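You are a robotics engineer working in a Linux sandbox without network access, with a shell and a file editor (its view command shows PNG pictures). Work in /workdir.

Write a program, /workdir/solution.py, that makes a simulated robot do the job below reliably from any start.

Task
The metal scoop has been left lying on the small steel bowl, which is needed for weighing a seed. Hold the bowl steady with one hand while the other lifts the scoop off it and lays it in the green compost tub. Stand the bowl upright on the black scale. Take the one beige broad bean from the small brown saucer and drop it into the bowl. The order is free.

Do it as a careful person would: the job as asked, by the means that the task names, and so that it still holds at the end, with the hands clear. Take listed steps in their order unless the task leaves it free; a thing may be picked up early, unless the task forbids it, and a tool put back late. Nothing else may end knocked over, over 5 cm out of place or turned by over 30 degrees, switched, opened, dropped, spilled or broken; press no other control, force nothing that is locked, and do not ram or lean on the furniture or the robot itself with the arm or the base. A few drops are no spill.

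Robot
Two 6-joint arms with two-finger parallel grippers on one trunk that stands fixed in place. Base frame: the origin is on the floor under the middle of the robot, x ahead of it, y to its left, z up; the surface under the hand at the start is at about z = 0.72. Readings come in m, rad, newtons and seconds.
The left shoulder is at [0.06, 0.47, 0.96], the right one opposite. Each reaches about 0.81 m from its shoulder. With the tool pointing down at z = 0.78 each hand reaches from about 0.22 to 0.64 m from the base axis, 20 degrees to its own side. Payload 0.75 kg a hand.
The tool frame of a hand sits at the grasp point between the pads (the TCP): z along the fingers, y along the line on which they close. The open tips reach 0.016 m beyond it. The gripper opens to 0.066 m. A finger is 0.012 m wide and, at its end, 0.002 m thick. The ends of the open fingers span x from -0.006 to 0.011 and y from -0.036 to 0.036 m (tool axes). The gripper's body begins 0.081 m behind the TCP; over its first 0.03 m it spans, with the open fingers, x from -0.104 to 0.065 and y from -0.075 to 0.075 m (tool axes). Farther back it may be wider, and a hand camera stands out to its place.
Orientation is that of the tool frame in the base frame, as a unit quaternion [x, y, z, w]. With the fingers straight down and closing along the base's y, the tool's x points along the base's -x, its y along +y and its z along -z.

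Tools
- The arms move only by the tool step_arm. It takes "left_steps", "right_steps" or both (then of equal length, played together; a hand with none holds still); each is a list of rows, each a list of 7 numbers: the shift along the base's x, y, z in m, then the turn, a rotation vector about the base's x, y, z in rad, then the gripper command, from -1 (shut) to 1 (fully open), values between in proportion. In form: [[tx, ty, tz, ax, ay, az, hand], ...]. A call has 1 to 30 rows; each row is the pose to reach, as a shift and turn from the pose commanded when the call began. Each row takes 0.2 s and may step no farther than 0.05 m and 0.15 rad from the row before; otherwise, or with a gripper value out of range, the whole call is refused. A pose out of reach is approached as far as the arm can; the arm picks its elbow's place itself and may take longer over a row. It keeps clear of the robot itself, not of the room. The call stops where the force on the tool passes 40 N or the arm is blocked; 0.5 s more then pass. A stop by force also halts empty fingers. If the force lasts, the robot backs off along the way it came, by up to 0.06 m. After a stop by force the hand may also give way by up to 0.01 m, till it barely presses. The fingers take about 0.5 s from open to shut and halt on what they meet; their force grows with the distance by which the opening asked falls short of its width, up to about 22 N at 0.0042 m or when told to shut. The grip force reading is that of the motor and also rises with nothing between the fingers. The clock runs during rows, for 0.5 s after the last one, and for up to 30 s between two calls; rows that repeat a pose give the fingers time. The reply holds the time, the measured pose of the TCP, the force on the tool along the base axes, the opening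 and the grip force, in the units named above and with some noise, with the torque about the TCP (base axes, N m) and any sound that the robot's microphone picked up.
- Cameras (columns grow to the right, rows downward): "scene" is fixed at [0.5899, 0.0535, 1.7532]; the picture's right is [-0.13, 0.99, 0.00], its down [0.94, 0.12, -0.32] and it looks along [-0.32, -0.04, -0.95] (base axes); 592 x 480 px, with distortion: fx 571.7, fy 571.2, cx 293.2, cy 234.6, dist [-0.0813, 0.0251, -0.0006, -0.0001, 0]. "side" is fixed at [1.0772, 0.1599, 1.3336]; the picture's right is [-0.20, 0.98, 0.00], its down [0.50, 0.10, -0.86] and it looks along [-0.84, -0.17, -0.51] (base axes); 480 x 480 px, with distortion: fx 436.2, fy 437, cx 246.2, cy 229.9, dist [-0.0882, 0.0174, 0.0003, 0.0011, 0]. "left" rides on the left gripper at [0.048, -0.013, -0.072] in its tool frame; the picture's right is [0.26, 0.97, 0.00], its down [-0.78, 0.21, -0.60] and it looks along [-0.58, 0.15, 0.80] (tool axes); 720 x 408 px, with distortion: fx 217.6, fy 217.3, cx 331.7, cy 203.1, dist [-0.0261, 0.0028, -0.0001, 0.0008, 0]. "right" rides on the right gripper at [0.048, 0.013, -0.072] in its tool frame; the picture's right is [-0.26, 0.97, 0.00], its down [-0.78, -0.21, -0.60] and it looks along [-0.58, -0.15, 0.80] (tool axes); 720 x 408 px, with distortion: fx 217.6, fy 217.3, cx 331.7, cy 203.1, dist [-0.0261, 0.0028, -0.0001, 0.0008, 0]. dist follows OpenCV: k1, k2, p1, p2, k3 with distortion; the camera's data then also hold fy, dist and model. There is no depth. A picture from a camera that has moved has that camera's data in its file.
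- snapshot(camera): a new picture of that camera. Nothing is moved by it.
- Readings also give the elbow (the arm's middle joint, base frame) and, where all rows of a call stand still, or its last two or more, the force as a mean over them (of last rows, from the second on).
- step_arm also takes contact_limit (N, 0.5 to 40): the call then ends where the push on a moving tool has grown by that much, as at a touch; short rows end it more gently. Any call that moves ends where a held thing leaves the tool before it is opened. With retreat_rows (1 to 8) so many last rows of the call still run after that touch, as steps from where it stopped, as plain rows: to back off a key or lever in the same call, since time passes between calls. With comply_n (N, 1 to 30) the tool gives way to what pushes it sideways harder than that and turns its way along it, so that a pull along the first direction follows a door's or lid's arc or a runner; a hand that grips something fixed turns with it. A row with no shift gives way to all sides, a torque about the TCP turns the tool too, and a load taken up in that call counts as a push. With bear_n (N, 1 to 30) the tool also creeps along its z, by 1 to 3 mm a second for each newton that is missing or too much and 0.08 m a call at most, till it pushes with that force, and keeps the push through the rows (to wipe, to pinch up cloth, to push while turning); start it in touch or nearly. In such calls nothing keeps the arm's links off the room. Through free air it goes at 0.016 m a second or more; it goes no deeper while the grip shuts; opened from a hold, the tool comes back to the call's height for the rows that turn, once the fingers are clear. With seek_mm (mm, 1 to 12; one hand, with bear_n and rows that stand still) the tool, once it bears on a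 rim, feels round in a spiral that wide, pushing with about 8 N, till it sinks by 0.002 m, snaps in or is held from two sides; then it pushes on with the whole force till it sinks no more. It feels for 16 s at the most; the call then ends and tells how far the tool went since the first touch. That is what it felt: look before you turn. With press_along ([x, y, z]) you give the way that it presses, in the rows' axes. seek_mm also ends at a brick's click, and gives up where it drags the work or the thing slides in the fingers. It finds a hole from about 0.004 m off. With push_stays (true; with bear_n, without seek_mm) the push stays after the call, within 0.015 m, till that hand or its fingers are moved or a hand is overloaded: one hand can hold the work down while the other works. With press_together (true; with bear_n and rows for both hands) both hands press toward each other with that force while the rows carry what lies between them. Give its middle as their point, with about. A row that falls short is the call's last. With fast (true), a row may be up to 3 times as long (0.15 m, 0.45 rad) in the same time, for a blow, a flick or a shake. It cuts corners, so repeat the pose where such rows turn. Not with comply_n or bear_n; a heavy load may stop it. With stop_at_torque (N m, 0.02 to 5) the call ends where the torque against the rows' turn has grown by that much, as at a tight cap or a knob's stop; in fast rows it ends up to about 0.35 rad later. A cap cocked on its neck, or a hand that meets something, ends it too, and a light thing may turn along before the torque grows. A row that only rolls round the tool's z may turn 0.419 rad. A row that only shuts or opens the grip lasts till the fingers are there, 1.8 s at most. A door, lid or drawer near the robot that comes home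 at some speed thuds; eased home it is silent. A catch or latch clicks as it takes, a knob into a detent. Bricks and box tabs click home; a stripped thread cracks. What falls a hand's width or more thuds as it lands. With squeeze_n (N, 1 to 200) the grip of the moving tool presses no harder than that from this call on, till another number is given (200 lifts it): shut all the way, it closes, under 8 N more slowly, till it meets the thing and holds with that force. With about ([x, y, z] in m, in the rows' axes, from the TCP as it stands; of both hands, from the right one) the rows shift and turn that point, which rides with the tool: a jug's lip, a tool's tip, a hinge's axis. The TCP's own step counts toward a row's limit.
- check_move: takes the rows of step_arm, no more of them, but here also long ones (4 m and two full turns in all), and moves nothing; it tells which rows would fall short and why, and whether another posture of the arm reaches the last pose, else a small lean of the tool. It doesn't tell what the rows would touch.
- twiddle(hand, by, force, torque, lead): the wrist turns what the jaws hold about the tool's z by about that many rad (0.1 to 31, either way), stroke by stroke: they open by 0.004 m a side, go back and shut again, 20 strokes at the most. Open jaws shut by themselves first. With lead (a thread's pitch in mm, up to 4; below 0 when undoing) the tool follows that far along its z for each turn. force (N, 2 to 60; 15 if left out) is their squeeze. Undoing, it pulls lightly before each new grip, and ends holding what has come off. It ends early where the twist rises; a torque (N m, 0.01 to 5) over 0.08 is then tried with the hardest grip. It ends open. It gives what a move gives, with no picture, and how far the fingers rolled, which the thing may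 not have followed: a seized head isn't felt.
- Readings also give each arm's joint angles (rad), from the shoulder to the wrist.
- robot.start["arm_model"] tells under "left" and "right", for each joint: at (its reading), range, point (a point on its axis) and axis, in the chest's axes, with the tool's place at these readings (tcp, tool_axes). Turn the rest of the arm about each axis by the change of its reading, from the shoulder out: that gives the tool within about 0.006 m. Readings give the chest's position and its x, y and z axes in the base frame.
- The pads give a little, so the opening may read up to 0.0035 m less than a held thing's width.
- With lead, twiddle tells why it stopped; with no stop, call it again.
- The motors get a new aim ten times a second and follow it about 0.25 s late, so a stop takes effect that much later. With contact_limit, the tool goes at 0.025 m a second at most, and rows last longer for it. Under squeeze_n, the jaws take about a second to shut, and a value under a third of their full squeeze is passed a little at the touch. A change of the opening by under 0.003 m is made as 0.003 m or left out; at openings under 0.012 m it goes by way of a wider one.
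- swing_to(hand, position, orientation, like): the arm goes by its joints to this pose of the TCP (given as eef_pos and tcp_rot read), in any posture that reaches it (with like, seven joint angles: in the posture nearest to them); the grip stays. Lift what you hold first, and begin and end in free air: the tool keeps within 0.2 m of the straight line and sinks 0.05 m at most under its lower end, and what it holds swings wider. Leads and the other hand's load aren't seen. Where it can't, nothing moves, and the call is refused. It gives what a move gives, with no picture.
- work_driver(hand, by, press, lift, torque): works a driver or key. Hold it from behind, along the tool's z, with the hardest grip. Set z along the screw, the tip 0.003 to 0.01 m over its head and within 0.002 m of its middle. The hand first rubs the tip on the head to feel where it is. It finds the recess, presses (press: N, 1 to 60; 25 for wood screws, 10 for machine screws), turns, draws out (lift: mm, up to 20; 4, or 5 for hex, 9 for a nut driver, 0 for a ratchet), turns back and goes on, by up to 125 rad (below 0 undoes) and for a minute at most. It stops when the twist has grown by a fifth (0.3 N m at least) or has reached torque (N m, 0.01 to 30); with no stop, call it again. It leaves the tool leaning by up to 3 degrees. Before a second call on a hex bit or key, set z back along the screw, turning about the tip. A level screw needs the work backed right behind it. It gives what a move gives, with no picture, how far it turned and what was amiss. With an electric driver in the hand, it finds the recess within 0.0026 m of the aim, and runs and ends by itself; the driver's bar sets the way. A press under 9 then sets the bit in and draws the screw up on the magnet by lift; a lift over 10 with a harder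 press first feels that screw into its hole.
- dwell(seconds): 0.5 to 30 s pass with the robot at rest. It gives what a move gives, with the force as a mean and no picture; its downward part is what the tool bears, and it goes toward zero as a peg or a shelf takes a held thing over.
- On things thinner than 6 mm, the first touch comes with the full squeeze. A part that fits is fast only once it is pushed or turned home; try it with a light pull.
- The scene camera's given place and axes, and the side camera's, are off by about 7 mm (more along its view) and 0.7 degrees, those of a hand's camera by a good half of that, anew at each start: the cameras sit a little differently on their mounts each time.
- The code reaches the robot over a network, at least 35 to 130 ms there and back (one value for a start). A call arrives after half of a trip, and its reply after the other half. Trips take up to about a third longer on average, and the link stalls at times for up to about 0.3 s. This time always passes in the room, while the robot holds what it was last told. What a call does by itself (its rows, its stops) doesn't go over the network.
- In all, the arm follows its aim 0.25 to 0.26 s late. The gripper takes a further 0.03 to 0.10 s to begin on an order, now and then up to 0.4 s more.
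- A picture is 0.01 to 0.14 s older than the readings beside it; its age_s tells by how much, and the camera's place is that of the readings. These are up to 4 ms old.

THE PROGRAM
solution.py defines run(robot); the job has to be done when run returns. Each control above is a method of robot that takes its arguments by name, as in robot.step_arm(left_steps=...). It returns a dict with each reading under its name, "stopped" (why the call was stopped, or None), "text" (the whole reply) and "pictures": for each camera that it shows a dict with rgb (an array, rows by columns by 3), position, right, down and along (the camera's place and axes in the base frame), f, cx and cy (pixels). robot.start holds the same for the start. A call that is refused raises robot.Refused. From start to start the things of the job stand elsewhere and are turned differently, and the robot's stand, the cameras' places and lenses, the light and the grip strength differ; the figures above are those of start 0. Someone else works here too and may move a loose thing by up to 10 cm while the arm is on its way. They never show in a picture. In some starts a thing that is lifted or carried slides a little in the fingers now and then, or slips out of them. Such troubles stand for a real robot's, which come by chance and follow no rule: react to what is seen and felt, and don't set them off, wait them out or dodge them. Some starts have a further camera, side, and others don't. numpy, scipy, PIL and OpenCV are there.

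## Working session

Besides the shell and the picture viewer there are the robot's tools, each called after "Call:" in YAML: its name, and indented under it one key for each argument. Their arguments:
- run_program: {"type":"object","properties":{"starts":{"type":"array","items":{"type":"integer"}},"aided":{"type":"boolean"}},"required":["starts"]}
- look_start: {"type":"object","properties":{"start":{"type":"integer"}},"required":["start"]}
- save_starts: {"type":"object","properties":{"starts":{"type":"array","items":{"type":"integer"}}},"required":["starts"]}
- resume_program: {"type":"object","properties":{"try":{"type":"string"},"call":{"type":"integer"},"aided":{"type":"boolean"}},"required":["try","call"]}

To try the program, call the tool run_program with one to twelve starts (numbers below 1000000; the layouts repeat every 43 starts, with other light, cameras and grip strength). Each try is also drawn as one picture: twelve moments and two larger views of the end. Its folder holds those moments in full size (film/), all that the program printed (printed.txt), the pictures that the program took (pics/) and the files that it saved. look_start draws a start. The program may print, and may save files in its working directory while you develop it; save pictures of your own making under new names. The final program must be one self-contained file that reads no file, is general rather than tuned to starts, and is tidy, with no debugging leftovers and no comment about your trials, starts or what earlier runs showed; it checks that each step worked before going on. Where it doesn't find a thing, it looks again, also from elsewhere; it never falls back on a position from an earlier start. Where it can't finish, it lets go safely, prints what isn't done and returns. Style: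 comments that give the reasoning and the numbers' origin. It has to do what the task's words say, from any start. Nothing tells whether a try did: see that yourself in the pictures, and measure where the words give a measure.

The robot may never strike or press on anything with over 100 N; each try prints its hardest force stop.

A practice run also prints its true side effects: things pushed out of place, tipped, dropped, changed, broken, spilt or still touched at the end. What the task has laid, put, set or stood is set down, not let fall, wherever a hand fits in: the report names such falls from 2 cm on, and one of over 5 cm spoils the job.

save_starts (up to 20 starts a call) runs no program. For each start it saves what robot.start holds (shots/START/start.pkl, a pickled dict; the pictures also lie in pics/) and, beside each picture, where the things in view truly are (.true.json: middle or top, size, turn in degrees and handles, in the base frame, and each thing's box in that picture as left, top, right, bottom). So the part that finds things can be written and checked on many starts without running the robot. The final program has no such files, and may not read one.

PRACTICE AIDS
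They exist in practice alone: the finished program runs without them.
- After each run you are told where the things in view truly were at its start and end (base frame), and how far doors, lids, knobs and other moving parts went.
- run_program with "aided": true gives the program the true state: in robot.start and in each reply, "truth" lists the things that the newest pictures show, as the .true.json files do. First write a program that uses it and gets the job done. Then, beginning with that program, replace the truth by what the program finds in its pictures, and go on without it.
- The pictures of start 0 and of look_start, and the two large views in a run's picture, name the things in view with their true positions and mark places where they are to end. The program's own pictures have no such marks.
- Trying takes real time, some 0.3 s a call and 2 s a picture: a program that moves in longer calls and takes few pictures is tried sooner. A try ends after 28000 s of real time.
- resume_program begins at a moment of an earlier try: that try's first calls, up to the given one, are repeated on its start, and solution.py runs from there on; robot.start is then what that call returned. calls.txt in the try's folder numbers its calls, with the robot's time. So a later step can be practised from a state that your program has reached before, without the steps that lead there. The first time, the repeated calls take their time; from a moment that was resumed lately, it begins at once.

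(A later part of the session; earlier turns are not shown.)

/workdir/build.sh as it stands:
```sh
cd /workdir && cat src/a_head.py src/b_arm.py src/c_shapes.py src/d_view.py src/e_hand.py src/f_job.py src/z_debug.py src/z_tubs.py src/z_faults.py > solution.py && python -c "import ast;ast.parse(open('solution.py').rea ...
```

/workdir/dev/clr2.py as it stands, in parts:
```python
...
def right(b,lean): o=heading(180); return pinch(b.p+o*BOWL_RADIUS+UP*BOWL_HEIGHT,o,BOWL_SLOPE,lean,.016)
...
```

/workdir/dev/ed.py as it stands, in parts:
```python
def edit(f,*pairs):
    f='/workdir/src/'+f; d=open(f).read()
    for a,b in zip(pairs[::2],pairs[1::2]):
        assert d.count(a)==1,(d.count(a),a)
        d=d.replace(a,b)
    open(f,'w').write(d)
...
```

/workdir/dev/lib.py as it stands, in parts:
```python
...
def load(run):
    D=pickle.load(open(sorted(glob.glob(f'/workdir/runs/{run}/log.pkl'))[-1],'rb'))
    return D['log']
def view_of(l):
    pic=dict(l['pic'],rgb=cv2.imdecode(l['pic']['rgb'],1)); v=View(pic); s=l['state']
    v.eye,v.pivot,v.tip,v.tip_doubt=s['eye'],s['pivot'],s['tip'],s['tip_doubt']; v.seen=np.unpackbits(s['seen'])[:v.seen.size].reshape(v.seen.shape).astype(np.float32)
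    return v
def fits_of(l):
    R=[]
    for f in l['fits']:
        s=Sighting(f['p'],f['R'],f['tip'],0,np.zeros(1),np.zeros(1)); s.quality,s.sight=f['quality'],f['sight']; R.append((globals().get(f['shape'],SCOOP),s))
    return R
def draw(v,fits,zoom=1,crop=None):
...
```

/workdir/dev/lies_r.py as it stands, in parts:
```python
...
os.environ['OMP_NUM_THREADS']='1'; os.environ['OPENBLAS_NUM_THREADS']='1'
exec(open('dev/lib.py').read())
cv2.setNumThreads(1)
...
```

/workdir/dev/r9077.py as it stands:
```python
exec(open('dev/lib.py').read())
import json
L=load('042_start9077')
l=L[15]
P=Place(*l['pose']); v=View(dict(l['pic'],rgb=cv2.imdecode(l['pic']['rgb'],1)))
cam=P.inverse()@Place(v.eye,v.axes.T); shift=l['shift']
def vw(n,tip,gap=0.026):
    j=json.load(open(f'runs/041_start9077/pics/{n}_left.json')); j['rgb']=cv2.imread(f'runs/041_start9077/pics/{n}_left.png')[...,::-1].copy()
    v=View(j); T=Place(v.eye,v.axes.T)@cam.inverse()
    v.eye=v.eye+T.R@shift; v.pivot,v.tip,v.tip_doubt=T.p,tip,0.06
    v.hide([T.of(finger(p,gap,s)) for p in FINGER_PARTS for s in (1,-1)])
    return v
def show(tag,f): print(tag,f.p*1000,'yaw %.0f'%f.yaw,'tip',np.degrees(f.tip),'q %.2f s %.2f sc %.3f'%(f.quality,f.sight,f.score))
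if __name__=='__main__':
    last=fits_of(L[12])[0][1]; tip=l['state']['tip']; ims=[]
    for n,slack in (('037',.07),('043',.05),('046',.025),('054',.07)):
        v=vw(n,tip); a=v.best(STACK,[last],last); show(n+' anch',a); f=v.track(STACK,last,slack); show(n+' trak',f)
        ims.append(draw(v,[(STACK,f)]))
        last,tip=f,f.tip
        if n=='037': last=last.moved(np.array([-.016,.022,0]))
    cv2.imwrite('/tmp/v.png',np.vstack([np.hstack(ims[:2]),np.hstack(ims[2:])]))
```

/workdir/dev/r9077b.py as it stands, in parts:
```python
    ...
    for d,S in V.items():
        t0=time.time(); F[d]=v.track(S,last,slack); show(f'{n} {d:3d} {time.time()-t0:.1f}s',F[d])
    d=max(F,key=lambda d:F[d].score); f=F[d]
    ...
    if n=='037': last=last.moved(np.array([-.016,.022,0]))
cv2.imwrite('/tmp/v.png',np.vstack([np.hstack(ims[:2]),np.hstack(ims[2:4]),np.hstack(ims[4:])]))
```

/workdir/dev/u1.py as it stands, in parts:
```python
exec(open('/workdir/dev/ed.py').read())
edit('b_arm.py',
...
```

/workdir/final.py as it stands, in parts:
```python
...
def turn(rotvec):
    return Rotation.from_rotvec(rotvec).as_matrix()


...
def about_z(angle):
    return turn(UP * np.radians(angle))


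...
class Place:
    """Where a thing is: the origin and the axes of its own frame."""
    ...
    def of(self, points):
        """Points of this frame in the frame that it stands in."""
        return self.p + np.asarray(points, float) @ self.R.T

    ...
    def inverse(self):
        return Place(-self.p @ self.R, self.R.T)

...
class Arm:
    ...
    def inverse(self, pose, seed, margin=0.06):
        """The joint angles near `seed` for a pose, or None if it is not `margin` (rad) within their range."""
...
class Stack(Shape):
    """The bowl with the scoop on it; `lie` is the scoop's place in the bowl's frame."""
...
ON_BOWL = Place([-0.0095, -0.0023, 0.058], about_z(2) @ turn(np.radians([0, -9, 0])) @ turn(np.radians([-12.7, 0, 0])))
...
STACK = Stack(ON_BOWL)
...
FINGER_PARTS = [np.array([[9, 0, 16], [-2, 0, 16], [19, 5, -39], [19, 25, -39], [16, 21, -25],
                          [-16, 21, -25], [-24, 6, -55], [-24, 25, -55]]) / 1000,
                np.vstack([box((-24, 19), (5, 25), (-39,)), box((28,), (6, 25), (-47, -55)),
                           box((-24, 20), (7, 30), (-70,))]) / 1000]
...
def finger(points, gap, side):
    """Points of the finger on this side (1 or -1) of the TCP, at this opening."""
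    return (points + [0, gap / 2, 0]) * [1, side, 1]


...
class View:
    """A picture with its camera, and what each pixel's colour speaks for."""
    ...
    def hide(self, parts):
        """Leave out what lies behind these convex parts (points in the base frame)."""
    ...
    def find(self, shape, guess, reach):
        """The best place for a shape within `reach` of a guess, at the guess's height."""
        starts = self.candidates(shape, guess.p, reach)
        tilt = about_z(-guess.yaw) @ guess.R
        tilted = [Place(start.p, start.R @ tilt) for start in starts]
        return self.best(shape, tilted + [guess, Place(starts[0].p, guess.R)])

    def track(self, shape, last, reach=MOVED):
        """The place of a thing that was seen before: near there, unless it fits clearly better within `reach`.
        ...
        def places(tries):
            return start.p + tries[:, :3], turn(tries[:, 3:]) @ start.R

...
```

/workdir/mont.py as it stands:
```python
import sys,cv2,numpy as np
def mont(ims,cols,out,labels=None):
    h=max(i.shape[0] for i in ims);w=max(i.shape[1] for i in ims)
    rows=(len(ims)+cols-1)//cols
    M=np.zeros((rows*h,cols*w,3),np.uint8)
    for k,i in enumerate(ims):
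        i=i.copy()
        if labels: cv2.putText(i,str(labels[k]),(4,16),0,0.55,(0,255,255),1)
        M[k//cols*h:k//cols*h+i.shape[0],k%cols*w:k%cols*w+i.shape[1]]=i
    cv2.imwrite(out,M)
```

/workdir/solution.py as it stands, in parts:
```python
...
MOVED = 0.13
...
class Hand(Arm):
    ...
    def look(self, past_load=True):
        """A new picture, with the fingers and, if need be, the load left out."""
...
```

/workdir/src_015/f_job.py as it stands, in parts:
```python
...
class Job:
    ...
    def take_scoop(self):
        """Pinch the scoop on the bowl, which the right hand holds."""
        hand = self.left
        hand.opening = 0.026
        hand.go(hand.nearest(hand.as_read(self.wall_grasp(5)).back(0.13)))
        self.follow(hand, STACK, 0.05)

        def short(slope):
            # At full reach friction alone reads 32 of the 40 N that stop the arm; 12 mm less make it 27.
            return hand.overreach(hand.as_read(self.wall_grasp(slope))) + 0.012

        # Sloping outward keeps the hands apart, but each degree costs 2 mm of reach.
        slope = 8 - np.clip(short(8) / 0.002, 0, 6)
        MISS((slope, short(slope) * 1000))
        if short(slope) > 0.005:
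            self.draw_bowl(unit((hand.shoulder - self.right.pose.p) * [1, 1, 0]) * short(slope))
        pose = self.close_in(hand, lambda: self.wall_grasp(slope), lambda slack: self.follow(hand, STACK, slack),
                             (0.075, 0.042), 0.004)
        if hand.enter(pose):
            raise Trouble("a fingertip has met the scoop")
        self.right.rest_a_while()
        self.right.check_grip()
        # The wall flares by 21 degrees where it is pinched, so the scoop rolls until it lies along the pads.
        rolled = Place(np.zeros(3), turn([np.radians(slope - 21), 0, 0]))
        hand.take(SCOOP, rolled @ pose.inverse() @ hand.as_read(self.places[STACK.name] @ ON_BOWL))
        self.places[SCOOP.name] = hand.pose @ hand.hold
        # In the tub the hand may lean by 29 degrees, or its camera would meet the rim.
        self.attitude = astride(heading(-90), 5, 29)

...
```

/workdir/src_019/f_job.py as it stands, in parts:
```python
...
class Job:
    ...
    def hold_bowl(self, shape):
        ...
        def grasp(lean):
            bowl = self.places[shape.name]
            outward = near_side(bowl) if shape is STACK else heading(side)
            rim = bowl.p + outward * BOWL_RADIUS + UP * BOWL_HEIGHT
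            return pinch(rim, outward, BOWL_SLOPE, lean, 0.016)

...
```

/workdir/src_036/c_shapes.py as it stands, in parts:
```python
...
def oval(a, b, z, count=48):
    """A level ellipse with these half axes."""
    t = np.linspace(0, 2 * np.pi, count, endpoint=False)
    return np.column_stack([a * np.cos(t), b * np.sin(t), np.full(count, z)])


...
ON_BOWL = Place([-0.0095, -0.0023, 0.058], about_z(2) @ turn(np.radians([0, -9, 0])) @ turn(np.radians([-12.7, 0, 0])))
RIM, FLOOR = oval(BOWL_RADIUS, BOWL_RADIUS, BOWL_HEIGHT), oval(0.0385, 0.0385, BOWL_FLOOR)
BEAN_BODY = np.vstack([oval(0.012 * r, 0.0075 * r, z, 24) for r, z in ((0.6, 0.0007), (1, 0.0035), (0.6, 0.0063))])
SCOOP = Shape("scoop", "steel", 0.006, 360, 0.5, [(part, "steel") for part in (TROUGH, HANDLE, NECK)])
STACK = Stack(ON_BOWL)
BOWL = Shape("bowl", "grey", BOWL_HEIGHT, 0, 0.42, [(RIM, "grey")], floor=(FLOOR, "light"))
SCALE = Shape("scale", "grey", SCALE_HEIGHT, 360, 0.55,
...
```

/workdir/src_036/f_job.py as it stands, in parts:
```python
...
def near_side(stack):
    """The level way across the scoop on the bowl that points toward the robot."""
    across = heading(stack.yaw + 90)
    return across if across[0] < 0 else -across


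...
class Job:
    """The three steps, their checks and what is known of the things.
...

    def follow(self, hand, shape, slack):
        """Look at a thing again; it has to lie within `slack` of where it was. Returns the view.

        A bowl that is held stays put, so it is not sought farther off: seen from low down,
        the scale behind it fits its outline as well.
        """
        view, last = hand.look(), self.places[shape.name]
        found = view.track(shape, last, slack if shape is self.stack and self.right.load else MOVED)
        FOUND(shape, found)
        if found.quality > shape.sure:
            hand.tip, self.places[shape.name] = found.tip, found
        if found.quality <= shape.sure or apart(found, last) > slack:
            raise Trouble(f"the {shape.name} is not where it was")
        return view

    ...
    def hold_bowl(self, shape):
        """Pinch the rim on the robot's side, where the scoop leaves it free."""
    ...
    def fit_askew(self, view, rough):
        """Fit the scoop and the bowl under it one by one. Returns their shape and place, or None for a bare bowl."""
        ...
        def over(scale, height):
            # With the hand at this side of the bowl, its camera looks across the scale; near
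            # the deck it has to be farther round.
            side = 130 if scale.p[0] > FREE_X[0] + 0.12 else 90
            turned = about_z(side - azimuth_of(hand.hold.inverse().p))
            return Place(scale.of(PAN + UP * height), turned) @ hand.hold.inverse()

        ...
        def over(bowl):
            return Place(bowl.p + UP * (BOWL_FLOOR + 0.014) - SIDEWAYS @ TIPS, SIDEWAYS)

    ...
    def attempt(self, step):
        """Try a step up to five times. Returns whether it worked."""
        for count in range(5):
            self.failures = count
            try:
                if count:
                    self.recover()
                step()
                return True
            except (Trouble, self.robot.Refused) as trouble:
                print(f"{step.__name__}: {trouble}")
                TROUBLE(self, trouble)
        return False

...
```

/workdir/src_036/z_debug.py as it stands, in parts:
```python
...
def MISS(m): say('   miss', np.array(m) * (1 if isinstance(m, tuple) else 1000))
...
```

```bash
cd /workdir && cat > dev/r9077c.py <<'E'
exec(open('dev/lib.py').read())
import json
L=load('042_start9077')
l=L[7]
P=Place(*l['pose']); v=View(dict(l['pic'],rgb=cv2.imdecode(l['pic']['rgb'],1)))
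cam=P.inverse()@Place(v.eye,v.axes.T); shift=l['shift']
def vw(n,tip,gap=0.066):
    j=json.load(open(f'runs/041_start9077/pics/{n}_right.json')); j['rgb']=cv2.imread(f'runs/041_start9077/pics/{n}_right.png')[...,::-1].copy()
    v=View(j); T=Place(v.eye,v.axes.T)@cam.inverse()
    v.eye=v.eye+T.R@shift; v.pivot,v.tip,v.tip_doubt=T.p,tip,0.06
    v.hide([T.of(finger(p,gap,s)) for p in FINGER_PARTS for s in (1,-1)])
    return v
def show(tag,f): print(tag,f.p*1000,'yaw %.0f'%f.yaw,'tip',np.degrees(f.tip),'q %.2f s %.2f sc %.3f'%(f.quality,f.sight,f.score))
def rolled(deg):
    t=np.radians(deg)
    return Stack(Place([0,-0.010*t,0],about_z(-0.275*deg))@ON_BOWL@Place([0,0,0],turn([t,0,0])))
V={d:rolled(d) for d in (0,25)}
last=fits_of(L[12])[0][1]; tip=l['state']['tip']; ims=[]
for n,gap in (('074',.066),('101',.066),('105',.019),('108',.019),('110',.019),('138',.066)):
    v=vw(n,tip,gap); F={}
    for d,S in V.items():
        F[d]=v.find(S,last,0.12) if gap>.05 else v.track(S,last); show(f'{n} {d:3d}',F[d])
    d=max(F,key=lambda d:F[d].score); f=F[d]; last,tip=f,f.tip
    ims.append(draw(v,[(V[d],f)],2,(640,400)))
cv2.imwrite('/tmp/v.png',np.vstack([np.hstack(ims[:3]),np.hstack(ims[3:])]))
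E
python dev/r9077c.py
```

```text
074   0 [438.8 -30.8 719.3] yaw 88 tip [1.2 0.1] q 0.45 s 0.89 sc 0.437
074  25 [439.6 -28.7 716.2] yaw 90 tip [0.8 0.1] q 0.54 s 0.91 sc 0.521
101   0 [441.7 -32.3 720.6] yaw 88 tip [1.7 0.7] q 0.46 s 0.90 sc 0.441
101  25 [442.8 -27.8 715.8] yaw 90 tip [0.6 0.8] q 0.55 s 0.91 sc 0.528
105   0 [439.4 -35.1 715.9] yaw 89 tip [1.  0.7] q 0.43 s 0.84 sc 0.410
105  25 [437.1 -37.5 718.4] yaw 90 tip [1.7 0.2] q 0.51 s 0.82 sc 0.472
108   0 [436.8 -39.2 719.5] yaw 90 tip [ 3.1 -0.1] q 0.41 s 0.78 sc 0.385
108  25 [436.9 -38.  718.9] yaw 90 tip [ 1.8 -0. ] q 0.50 s 0.73 sc 0.447
110   0 [437.8 -37.8 718. ] yaw 92 tip [1.6 1. ] q 0.43 s 0.73 sc 0.395
110  25 [437.  -38.6 718.8] yaw 92 tip [ 2.8 -0.2] q 0.50 s 0.67 sc 0.436
138   0 [444.6 -31.9 720.9] yaw 86 tip [1.8 1.7] q 0.48 s 0.90 sc 0.456
138  25 [438.4 -33.3 716.8] yaw 90 tip [2.4 0.3] q 0.54 s 0.90 sc 0.525
```

View /tmp/v.png

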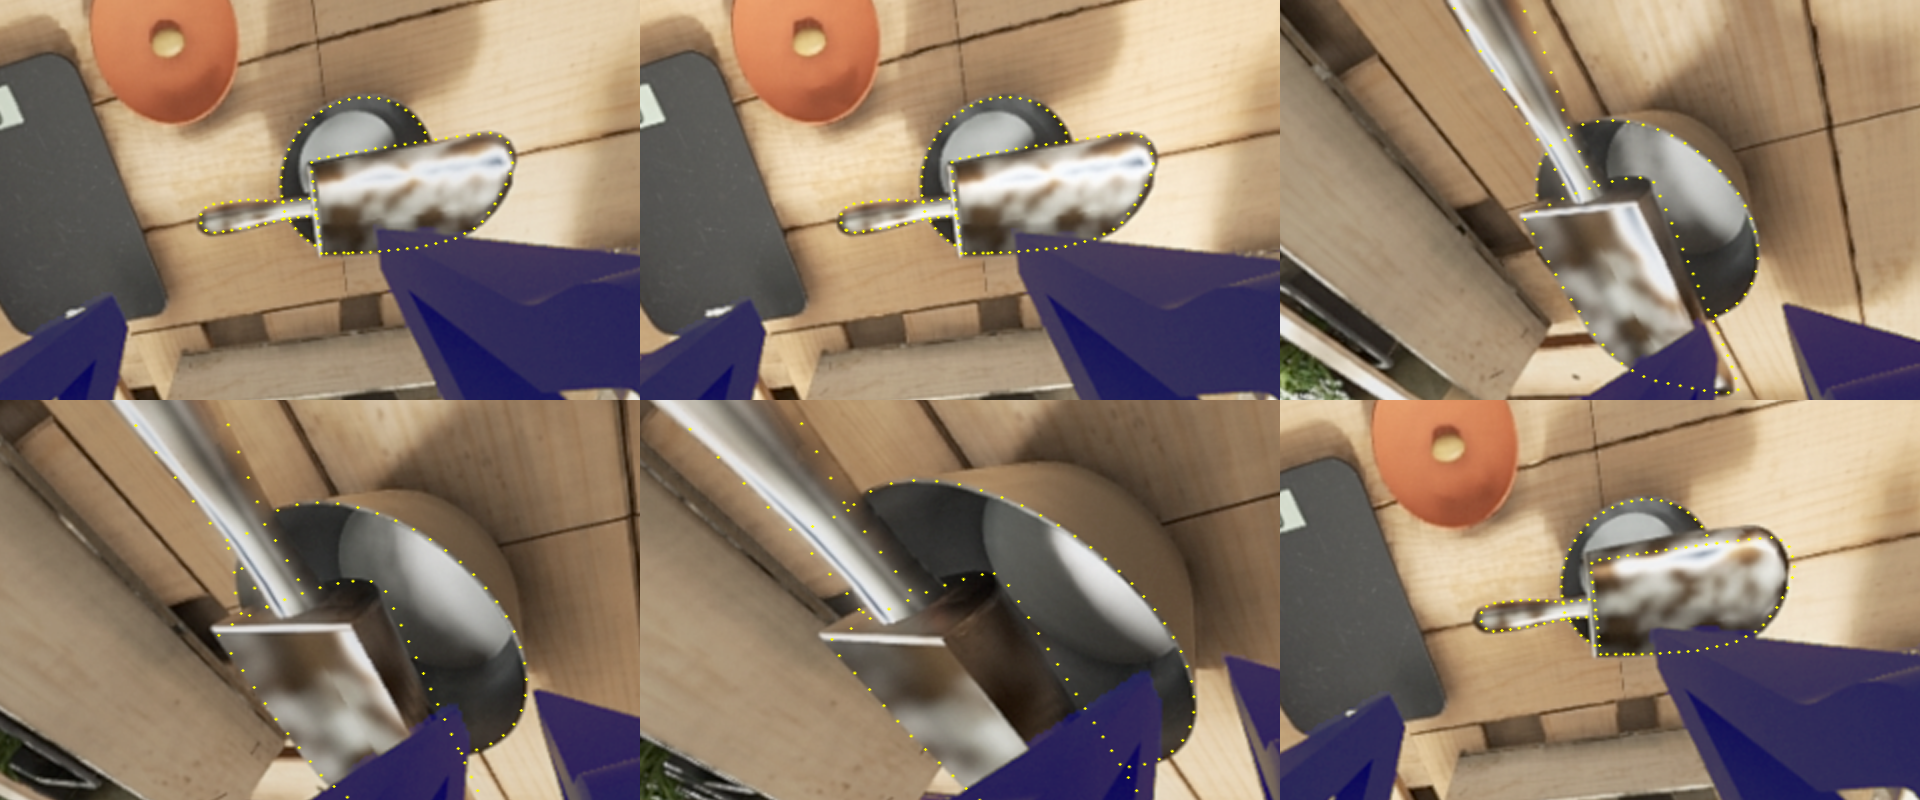

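```bash
cd /workdir && cat >> dev/r9077c.py <<'E'
j=Job.__new__(Job); j.places={STACK.name:fits_of(L[12])[0][1]}
for n in ('074','101','138'):
  for d in (0,25):
    v=vw(n,l['state']['tip']); rough=v.find(V[d],j.places[STACK.name],0.12)
    FOUND=lambda s,f: show('   '+s.name,f)
    r=j.fit_askew(v,rough)
    if r: print(n,d,'lie',r[0].lie.p*1000,Rotation.from_matrix(r[0].lie.R).as_euler('ZYX',degrees=True),'bowl',r[1].p*1000,r[1].yaw)
    else: print(n,d,None)
for d in V: print(d,V[d].lie.p*1000,Rotation.from_matrix(V[d].lie.R).as_euler('ZYX',degrees=True))
E
python dev/r9077c.py | tail -28; grep -n "STACK\|self.stack\|ON_BOWL" src/f_job.py; sed -n '/FAULT/,$p' runs/035_start24/out.txt | cut -c1-190 | grep -v "^  [lr] t=" | sed -n 1,60p
```

```text
138   0 [444.6 -31.9 720.9] yaw 86 tip [1.8 1.7] q 0.48 s 0.90 sc 0.456
138  25 [438.4 -33.3 716.8] yaw 90 tip [2.4 0.3] q 0.54 s 0.90 sc 0.525
   scoop [445.5 -44.9 781. ] yaw 83 tip [1.2 0.1] q 0.47 s 0.87 sc 0.436
   scoop [445.1 -43.7 781. ] yaw 83 tip [1.2 0.1] q 0.49 s 1.00 sc 0.503
   bowl [437.8 -30.4 719.3] yaw 83 tip [1.2 0.1] q 0.80 s 0.47 sc 0.536
074 0 lie [-13.5  -9.4  61.7] [  0.  -12.8  28.2] bowl [437.8 -30.4 719.3] 82.88918089199375
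   scoop [446.6 -41.8 778.2] yaw 82 tip [0.8 0.1] q 0.47 s 0.87 sc 0.441
   scoop [447.  -40.7 778.2] yaw 83 tip [0.8 0.1] q 0.49 s 1.00 sc 0.504
   bowl [438.2 -28.1 716.2] yaw 82 tip [0.8 0.1] q 0.81 s 0.47 sc 0.543
074 25 lie [-12.4 -10.1  62.1] [  0.  -11.5  25.3] bowl [438.2 -28.1 716.2] 82.37729898040287
   scoop [445.1 -45.7 782.8] yaw 83 tip [1.8 0.1] q 0.48 s 0.87 sc 0.446
   scoop [445.2 -45.3 782.8] yaw 83 tip [1.8 0.1] q 0.48 s 1.00 sc 0.497
   bowl [437.9 -32.8 720.7] yaw 83 tip [1.8 0.1] q 0.79 s 0.47 sc 0.534
101 0 lie [-11.9  -8.7  62. ] [ -0.  -12.3  27.1] bowl [437.9 -32.8 720.7] 82.74396766060201
   scoop [447.1 -41.2 778.6] yaw 83 tip [0.7 0.3] q 0.50 s 0.87 sc 0.462
   scoop [447.  -40.3 778.6] yaw 83 tip [0.7 0.3] q 0.48 s 1.00 sc 0.498
   bowl [439.4 -27.3 716.2] yaw 83 tip [0.7 0.3] q 0.80 s 0.47 sc 0.540
101 25 lie [-12.8  -9.4  62.4] [  0.  -10.5  28.2] bowl [439.4 -27.3 716.2] 82.74101241486234
   scoop [445.1 -40.3 783.5] yaw 85 tip [0.2 1.3] q 0.51 s 0.86 sc 0.466
   scoop [444.4 -39.9 783.5] yaw 86 tip [0.2 1.3] q 0.52 s 1.00 sc 0.541
   bowl [441.2 -23.8 721.8] yaw 85 tip [0.2 1.3] q 0.77 s 0.42 sc 0.502
138 0 lie [-16.2  -5.2  61.7] [  0.  -13.1  16.1] bowl [441.2 -23.8 721.8] 85.46897733634829
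   scoop [440.5 -41.7 779.5] yaw 85 tip [ 0.6 -0. ] q 0.51 s 0.87 sc 0.469
   scoop [439.6 -41.6 779.5] yaw 85 tip [ 0.6 -0. ] q 0.52 s 1.00 sc 0.546
   bowl [435.6 -24.9 717.5] yaw 85 tip [ 0.6 -0. ] q 0.76 s 0.42 sc 0.499
138 25 lie [-16.2  -6.3  62.1] [  0.  -12.3  17.3] bowl [435.6 -24.9 717.5] 85.29505932094074
0 [-9.5 -2.3 58. ] [  2.   -9.  -12.7]
25 [-9.7 -5.5 58. ] [-4.9 -9.  12.3]
58:        self.stack = STACK      # the bowl with the scoop, as that lies on it
118:        found = view.track(shape, last, slack if shape is self.stack and self.right.load else MOVED)
158:            outward = near_side(bowl) if shape is self.stack else heading(side)
176:        scoop, far = self.places[STACK.name] @ self.stack.lie, -near_side(self.places[STACK.name])
185:        self.places[STACK.name] = self.places[STACK.name].moved(shift)
194:        self.follow(hand, self.stack, 0.07)     # the two hands' readings differ by up to 5 cm
205:        pose = self.close_in(hand, lambda: self.wall_grasp(slope), lambda slack: self.follow(hand, self.stack, slack),
212:        stack, pose = self.places[STACK.name], self.wall_grasp(slope)
213:        scoop, near = stack @ self.stack.lie, near_side(stack)
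253:        hand, tub, bowl = self.left, self.places[TUB.name].p, self.places[STACK.name].p
255:        last, fits = self.places.get(SCOOP.name, self.places[STACK.name] @ ON_BOWL).p, []
398:        starts = [Place(rough.p, R) @ ON_BOWL @ Place([along, 0.02 * way, 0], turn([-0.4 * way, 0, 0]))
399:                  for R in (rough.R, self.places[STACK.name].R) for along in (0, 0.02) for way in (-1, 0, 1)]
412:        last = self.places[STACK.name]
414:        rough = view.find(STACK, last, 0.12)
415:        FOUND(STACK, rough)
417:        found = (STACK, rough) if rough.quality > 0.47 else self.fit_askew(view, rough)
420:        self.stack, self.places[STACK.name] = found
427:        if STACK.name not in self.places or (SCOOP.name not in self.places and self.failures < 2):
430:                self.locate(right, STACK)
431:                self.hold_bowl(STACK)
439:                self.hold_bowl(self.stack)
507:                self.places.setdefault(BOWL.name, self.places[STACK.name])
FAULT ('scooplift', 'drop', [0.005, 0.02, 0.015])
TROUBLE injected slip
 [19] look scene
     dish [453.   1. 744.] y-88 t1 | scoop [466.   9. 781.] y-90 t13 | scale [ 425. -250.  729.] y-90 t0 | tub [400. 359. 765.] y101 t0 | saucer [ 330. -100.  730.] y-90 t0 | bean [ 330. -10
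 [20] look left shift [ 3.4 -1.1 -1.3] cq 0.59
     TUB [390.8 353.  723.8] yaw 99 tip [-0.2 -1.9] q 0.79 s 0.86 off [-9.2 -6.   3.8] trueyaw 101.0
 [21] look scene
     TUB [402.6 359.5 724.6] yaw 99 tip [ 0. -0.] q 0.59 s 0.88 off [2.6 0.5 4.6] trueyaw 101.0
 [22] look side
     TUB [390.9 354.1 724. ] yaw 101 tip [0. 0.] q 0.62 s 1.00 off [-9.1 -4.9  4. ] trueyaw 101.0
     LIGHT_SCOOP [488.9 305.4 848.2] yaw -8 tip [-0.2 -1.9] q 0.56 s 0.88 off [ 14.9 298.4 117.2] trueyaw -94.0
 [23] look right shift [-0.1  0.7  1.6] cq 0.68
     STACK [441.5   9.7 718.6] yaw 45 tip [-1.7 -2. ] q 0.37 s 0.86 off [-12.5   8.7  -1.4] trueyaw -88.0
     SCOOP [463.7  15.2 783.2] yaw 85 tip [-1.7 -2. ] q 0.48 s 0.81 off [-10.3   8.2  52.2] trueyaw -94.0
     SCOOP_HANDLE [463.2  15.9 783.2] yaw 85 tip [-1.7 -2. ] q 0.49 s 1.00 off [-10.8   8.9  52.2] trueyaw -94.0
     BOWL [440.5   9.4 718.7] yaw 85 tip [-1.7 -2. ] q 0.71 s 0.62 off [-13.5   8.4  -1.3] trueyaw -88.0
 [24] to bowl right shift [-0.1  0.7  1.6] cq 0.68
     gap 65.7 | dish [454.   1. 743.] y-88 t0 | scoop [474.   7. 781.] y-94 t24 | bean [ 330. -100.  727.] y-90 t0
 [25] look right shift [-0.1  0.6  1.8] cq 0.69
     STACK [451.3   9.7 710.6] yaw 85 tip [-1.6 -3.2] q 0.52 s 0.86 off [-2.7  8.7 -9.4] trueyaw -88.0
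 [26] look right shift [-0.2  0.6  2. ] cq 0.66
     STACK [453.8   7.8 714.1] yaw 83 tip [-1.2 -2.8] q 0.46 s 0.69 off [-0.2  6.8 -5.9] trueyaw -88.0
 [27] look right shift [-0.2  0.6  2. ] cq 0.62
     STACK [455.6   7.8 715.3] yaw 83 tip [-1.8 -1. ] q 0.47 s 0.64 off [ 1.6  6.8 -4.7] trueyaw -88.0
   miss [ 1.6  3.9 26.4]
 [28] look right shift [-0.2  0.6  2. ] cq 0.60
     STACK [454.6   6.9 716.7] yaw 83 tip [-1.7 -0.2] q 0.47 s 0.65 off [ 0.6  5.9 -3.3] trueyaw -88.0
   miss [ 0.5  1.4 25.2]
    feel 5:-0.6/3N 10:0.0/5N 15:-0.8/5N 20:-0.3/6N 25:-0.4/6N
 [29] at bowl right shift [-0.2  0.6  2. ] cq 0.60
     gap 19.5 | dish [454.   1. 743.] y-88 t0 | scoop [474.   7. 781.] y-94 t24 | bean [ 330. -100.  727.] y-90 t0
 [30] held bowl right shift [-0.2  0.6  2. ] cq 0.60
     gap 3.4 | dish [453.   5. 743.] y-83 t0 | scoop [470.   6. 780.] y-92 t24 | bean [ 330. -100.  727.] y-90 t0 | thought [454.6   4.  715.8] y82 pitch 0
 [31] look left shift [ 3.3 -1.1 -1.1] cq 0.59
     STACK [442.3  -5.7 716.5] yaw 87 tip [ 0.7 -4.4] q 0.49 s 0.80 off [-10.7 -10.7  -3.5] trueyaw -84.0
   miss [ 3.5 -0.8]
 [32] look left shift [ 3.3 -1.  -1.2] cq 0.60
     STACK [448.8   0.  717.2] yaw 88 tip [ 0.4 -5.1] q 0.53 s 0.55 off [-4.2 -5.  -2.8] trueyaw -84.0
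 [33] look left shift [ 2.  -0.2  2. ] cq 0.61
     STACK [450.    6.6 724.1] yaw 88 tip [-0.  -4.8] q 0.66 s 0.21 off [-3.   1.6  4.1] trueyaw -84.0
   miss [ 0.3  0.7 31.6]
    feel 5:-0.5/4N 11:-0.4/4N 16:-0.8/5N 21:-0.2/4N 26:0.1/6N 32:1.2/8N
 [34] at scoop left shift [ 2.  -0.2  2. ] cq 0.61
     gap 26.0 | dish [453.   5. 743.] y-84 t0 | scoop [470.   6. 780.] y-94 t26 | bean [ 330. -100.  727.] y-90 t0
 [35] held scoop left shift [ 2.  -0.2  2. ] cq 0.61
     gap 8.4 | dish [454.   5. 743.] y-84 t0 | scoop [473.   2. 780.] y-95 t15 | bean [ 330. -100.  727.] y-90 t0 | thought [488.3   4.6 765.3] y95 pitch 4
 [36] scooplift left shift [ 2.  -0.2  2. ] cq 0.61
     gap 2.2 | dish [454.   5. 743.] y-84 t0 | scoop [477.   6. 801.] y-88 t18 | bean [ 330. -100.  727.] y-90 t0 | thought [487.1  10.3 802.8] y95 pitch 4
 [37] scooplift left shift [ 2.  -0.2  2. ] cq 0.61
     gap 2.2 | dish [454.   5. 743.] y-83 t0 | scoop [489.  51. 837.] y-88 t18 | bean [ 330. -100.  727.] y-90 t0 | thought [498.9  55.1 838.7] y95 pitch 4
 [38] scooplift left shift [ 2.  -0.2  2. ] cq 0.61
     gap 2.2 | dish [454.   5. 743.] y-83 t0 | scoop [479. 140. 855.] y-88 t17 | bean [ 330. -100.  727.] y-90 t0 | thought [488.  144.5 855.8] y95 pitch 3
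 [39] look scene
     TUB [402.1 362.4 724.1] yaw 100 tip [ 0. -0.] q 0.67 s 0.40 off [2.1 3.4 4.1] trueyaw 101.0
   miss [68.9  7.9]
 [40] midway scoop left shift [ 2.  -0.2  2. ] cq 0.61
     gap 2.2 | dish [454.   5. 743.] y-83 t0 | scoop [430. 243. 874.] y-88 t18 | bean [ 330. -100.  727.] y-90 t0 | thought [439.2 248.2 873.7] y95 pitch 4
 [41] nearTub left shift [ 2.  -0.2  2. ] cq 0.61
     gap 2.2 | dish [454.   5. 743.] y-83 t0 | scoop [380. 349. 875.] y-108 t27 | bean [ 330. -100.  727.] y-90 t0 | thought [388.9 349.3 874.8] y76 pitch 16
 [42] look scene
```

```bash
cd /workdir && cat > dev/r9077d.py <<'E'
__name__='x'
exec(open('dev/r9077.py').read())
def lie(x,y,z,yaw,pitch,roll): return Stack(Place(np.array([x,y,z])/1000,Rotation.from_euler('ZYX',[yaw,pitch,roll],degrees=True).as_matrix()))
V={'usual':STACK,'a':lie(-9.7,-5.5,58,-4.9,-9,12.3),'b':lie(-13,-8.5,62,-7,-11,25),'c':lie(-11.5,-7,60,-6,-10,18),'d':lie(-11.5,-7,58,-6,-9,18),'e':lie(-12,-8,60,-6,-10,13)}
start=Place([.441,-.039,.724],about_z(90)); tip=np.radians([-1.5,-2.5])
for n in ('043','046','054'):
    v=vw(n,tip)
    for d,S in V.items(): show(f'{n} {d:5s}',v.track(S,start,0.03))
for run,idx in (('035_start24',(23,25,26,27,31,32,33)),('034_start17',(23,26,27,31,32)),('034_start8',(26,)),('033_start9031',(22,)),('017_start4',(26,))):
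    L=load(run)
    for i in idx:
        v=view_of(L[i]); f=[f for f in L[i]['fits'] if f['shape']=='STACK'][0]; st=Place(f['p'],about_z(90))
        print(run,i,L[i]['cam'],'tilt',L[i]['truth'].get('compost scoop',{}).get('tilt'),' '.join('%s %.3f/%.2f/%.0f'%(d,(g:=v.track(S,st,0.03)).score,g.quality,g.yaw) for d,S in V.items()))
E
timeout 570 python dev/r9077d.py
```

```text
043 usual [439.9 -42.1 731.9] yaw 76 tip [-1.2 -1.9] q 0.44 s 0.54 sc 0.376
043 a     [440.2 -39.6 726.1] yaw 90 tip [-0.8 -3.5] q 0.56 s 0.56 sc 0.448
043 b     [436.8 -38.6 724.2] yaw 91 tip [-2.7 -3.4] q 0.45 s 0.46 sc 0.370
043 c     [438.  -41.8 724.2] yaw 91 tip [-0.7 -4.6] q 0.53 s 0.54 sc 0.421
043 d     [437.8 -40.8 726.9] yaw 91 tip [-0.5 -4.5] q 0.51 s 0.53 sc 0.409
043 e     [436.3 -40.1 724. ] yaw 91 tip [-0.7 -4.5] q 0.57 s 0.53 sc 0.443
046 usual [441.7 -34.8 729.9] yaw 91 tip [-1.3 -1.8] q 0.31 s 0.48 sc 0.300
046 a     [441.7 -38.7 725.2] yaw 89 tip [-2. -2.] q 0.44 s 0.50 sc 0.375
046 b     [440.6 -41.2 722.4] yaw 86 tip [-2.4 -2.5] q 0.38 s 0.41 sc 0.327
046 c     [438.4 -38.8 724. ] yaw 88 tip [-2.5 -4.4] q 0.41 s 0.50 sc 0.352
046 d     [439.5 -37.4 725.9] yaw 89 tip [-1.9 -3.6] q 0.41 s 0.49 sc 0.353
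046 e     [439.5 -37.6 725.2] yaw 88 tip [-1.6 -3.5] q 0.41 s 0.49 sc 0.356
054 usual [438.9 -34.6 733.4] yaw 76 tip [-2.9 -1.1] q 0.37 s 0.77 sc 0.346
054 a     [437.  -44.9 728.8] yaw 90 tip [-1.6 -2. ] q 0.48 s 0.77 sc 0.443
054 b     [427.3 -40.5 726.6] yaw 91 tip [-2.3 -5.5] q 0.43 s 0.77 sc 0.382
054 c     [432.7 -41.9 727.7] yaw 90 tip [-2.1 -3.5] q 0.48 s 0.76 sc 0.434
054 d     [430.7 -40.5 728.8] yaw 91 tip [-2.5 -4.3] q 0.47 s 0.77 sc 0.427
054 e     [430.4 -43.  728.3] yaw 91 tip [-1.4 -4.3] q 0.47 s 0.78 sc 0.429
035_start24 23 right tilt 24 usual 0.362/0.37/44 a 0.356/0.38/90 b 0.380/0.41/93 c 0.380/0.41/92 d 0.380/0.41/92 e 0.363/0.39/92
035_start24 25 right tilt 24 usual 0.351/0.38/91 a 0.367/0.37/52 b 0.422/0.46/102 c 0.402/0.43/103 d 0.417/0.44/108 e 0.432/0.47/102
035_start24 26 right tilt 24 usual 0.370/0.38/112 a 0.398/0.44/105 b 0.404/0.48/100 c 0.402/0.47/102 d 0.391/0.43/106 e 0.414/0.47/106
035_start24 27 right tilt 24 usual 0.408/0.47/-162 a 0.408/0.46/108 b 0.379/0.43/91 c 0.388/0.44/91 d 0.381/0.44/90 e 0.424/0.48/110
035_start24 31 left tilt 24 usual 0.370/0.40/69 a 0.483/0.52/92 b 0.429/0.45/93 c 0.460/0.50/93 d 0.459/0.50/93 e 0.499/0.54/92
035_start24 32 left tilt 24 usual 0.387/0.48/79 a 0.432/0.56/91 b 0.428/0.53/94 c 0.419/0.54/92 d 0.448/0.56/92 e 0.416/0.53/91
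035_start24 33 left tilt 24 usual 0.339/0.38/81 a 0.376/0.48/89 b 0.348/0.58/90 c 0.371/0.49/90 d 0.380/0.50/90 e 0.373/0.48/90
034_start17 23 right tilt 27 usual 0.404/0.43/90 a 0.440/0.48/93 b 0.464/0.50/90 c 0.433/0.47/93 d 0.432/0.47/92 e 0.444/0.48/92
034_start17 26 right tilt 27 usual 0.369/0.41/91 a 0.416/0.48/93 b 0.416/0.48/89 c 0.422/0.48/91 d 0.415/0.47/91 e 0.419/0.49/92
034_start17 27 right tilt 27 usual 0.376/0.41/90 a 0.409/0.48/92 b 0.395/0.47/88 c 0.408/0.48/90 d 0.407/0.47/90 e 0.387/0.47/90
034_start17 31 left tilt 22 usual 0.306/0.31/66 a 0.302/0.32/87 b 0.328/0.35/89 c 0.330/0.36/88 d 0.338/0.37/89 e 0.341/0.38/87
034_start17 32 left tilt 22 usual 0.310/0.32/72 a 0.333/0.51/85 b 0.331/0.44/87 c 0.336/0.49/86 d 0.339/0.52/86 e 0.346/0.48/87
034_start8 26 right tilt 9 usual 0.392/0.41/91 a 0.433/0.48/95 b 0.400/0.44/92 c 0.402/0.44/93 d 0.414/0.45/93 e 0.408/0.44/91
033_start9031 22 right tilt 9 usual 0.408/0.48/94 a 0.468/0.55/98 b 0.437/0.49/97 c 0.473/0.55/99 d 0.477/0.55/99 e 0.467/0.54/99
017_start4 26 right tilt 9 usual 0.479/0.52/86 a 0.530/0.56/89 b 0.496/0.52/88 c 0.517/0.54/90 d 0.517/0.54/90 e 0.526/0.55/91
```

```bash
cd /workdir && python - <<'E'
exec(open('dev/ed.py').read())
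edit('c_shapes.py','''RIM, FLOOR = oval(''','''# A jolt may roll it over along the rim, till it rests as far to its right.
ROLLED = Place([-0.011, -0.007, 0.059], about_z(-8) @ ON_BOWL.R @ turn(np.radians([25.4, 0, 0])))
RIM, FLOOR = oval(''',
'''STACK = Stack(ON_BOWL)
''','''STACK, ROLLED_STACK = Stack(ON_BOWL), Stack(ROLLED)
''')
edit('f_job.py','''    def follow(self, hand, shape, slack):
        """Look at a thing again; it has to lie within `slack` of where it was. Returns the view.

        A bowl that is held stays put, so it is not sought farther off: seen from low down,
        the scale behind it fits its outline as well.
        """
        view, last = hand.look(), self.places[shape.name]
        found = view.track(shape, last, slack if shape is self.stack and self.right.load else MOVED)
''','''    def track_stack(self, view, slack):
        """The place of the bowl with the scoop. Notes if the scoop has rolled over.

        A bowl that is held stays put, so it is sought within `slack` only: seen from low down,
        the scale behind it fits its outline as well.
        """
        fits = {stack: view.track(stack, self.places[STACK.name], slack if self.right.load else MOVED)
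                for stack in {self.stack, STACK, ROLLED_STACK}}
        # The wrong lie scores 0.05 to 0.1 less than the true one, and a score wavers by up to 0.02.
        self.stack = max(fits, key=lambda stack: fits[stack].score + 0.02 * (stack is self.stack))
        MISS(tuple(1000 * fits[stack].score for stack in (self.stack, STACK, ROLLED_STACK)))
        return fits[self.stack]

    def follow(self, hand, shape, slack):
        """Look at a thing again; it has to lie within `slack` of where it was. Returns the view."""
        view, last = hand.look(), self.places[shape.name]
        found = self.track_stack(view, slack) if shape is STACK else view.track(shape, last)
''',
'near_side(bowl) if shape is self.stack else','near_side(bowl) if shape is STACK else',
'self.follow(hand, self.stack, 0.07)     #','self.follow(hand, STACK, 0.07)      #',
'self.follow(hand, self.stack, slack)','self.follow(hand, STACK, slack)',
'self.hold_bowl(self.stack)','self.hold_bowl(STACK)',
'''        rough = view.find(STACK, last, 0.12)
        FOUND(STACK, rough)
        # Lying as at first it fits with a quality of 0.48 or more.
        found = (STACK, rough) if rough.quality > 0.47 else self.fit_askew(view, rough)
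''','''        fits = {stack: view.find(stack, last, 0.12) for stack in (STACK, ROLLED_STACK)}
        stack, rough = max(fits.items(), key=lambda item: item[1].score)
        FOUND(stack, rough)
        # In one of its two rests it fits with a quality of 0.48 to 0.56, and askew with 0.5 at most.
        found = (rough.quality < 0.51 and self.fit_askew(view, rough)) or (rough.quality > 0.47 and (stack, rough))
''',
'''up to five times. Returns whether it worked."""
        for count in range(5):''','''up to six times. Returns whether it worked."""
        for count in range(6):''')
E
cat dev/strip.py; cat src/z_tubs.py | cut -c1-300; git -C . log 2>/dev/null | head -3; grep -n "FAULTS =" runs/035_start24/solution.py runs/034_start8/solution.py | cut -c1-700
```

```text
import re, ast
text = ''.join(open(f'/workdir/src/{n}.py').read() for n in ('a_head', 'b_arm', 'c_shapes', 'd_view', 'e_hand', 'f_job'))
text = re.sub(r'^ *(TEXT|MOVE|LOWER|LEARN|CALIB|LOOK|FOUND|STEP|MISS|TROUBLE)\(.*\n', '', text, flags=re.M)
text = text[:text.index('def run(robot):')] + 'def run(robot):\n    Job(robot).do()\n'
text = re.sub(r'\n{2,}(# -{64})', r'\n\n\n\1', text)
tree = ast.parse(text)
open('/workdir/final.py', 'w').write(text)
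names = [n.name for n in ast.walk(tree) if isinstance(n, (ast.FunctionDef, ast.ClassDef))] + [t.id for n in tree.body if isinstance(n, ast.Assign) for t in ast.walk(n) if isinstance(t, ast.Name) and isinstance(t.ctx, ast.Store)]
print('unused', [n for n in set(names) if len(re.findall(rf'\b{n}\b', text)) < 2])
print('long', [i + 1 for i, l in enumerate(text.split('\n')) if len(l) > 120], len(text.split('\n')), 'lines')
TUBS = {0: [0.35, 0.289, 0.765], 1: [0.407, 0.356, 0.765], 2: [0.337, 0.293, 0.765], 3: [0.361, 0.384, 0.765], 4: [0.358, 0.307, 0.765], 5: [0.334, 0.32, 0.765], 6: [0.355, 0.243, 0.765], 7: [0.384, 0.264, 0.765], 8: [0.338, 0.245, 0.765], 9: [0.358, 0.253, 0.765], 10: [0.336, 0.315, 0.765], 11: [0.
runs/035_start24/solution.py:1753:FAULTS = {24: [('scooplift', 'drop', [0.005, 0.02, 0.015])], 9: [('midway scoop', 'drop')], 17: [('scooplift', 'drop', [0.004, 0.012, 0.01])],
runs/034_start8/solution.py:1740:FAULTS = {6: [('at scoop', 'raise'), ('at scoop', 'raise')], 8: [('scooplift', 'drop')], 4: [('held scoop', 'drop', [0, 0, 0.02])],
```

```bash
cd /workdir && cat > src/z_faults.py <<'E'
FAULTS = {24: [('scooplift', 'drop', [0.005, 0.02, 0.015])], 17: [('scooplift', 'drop', [0.004, 0.012, 0.01])], 8: [('scooplift', 'drop')], 4: [('held scoop', 'drop', [0.003, 0, 0.012])]}
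E
sh build.sh
```

```text
 1765 11467 91642 solution.py
```

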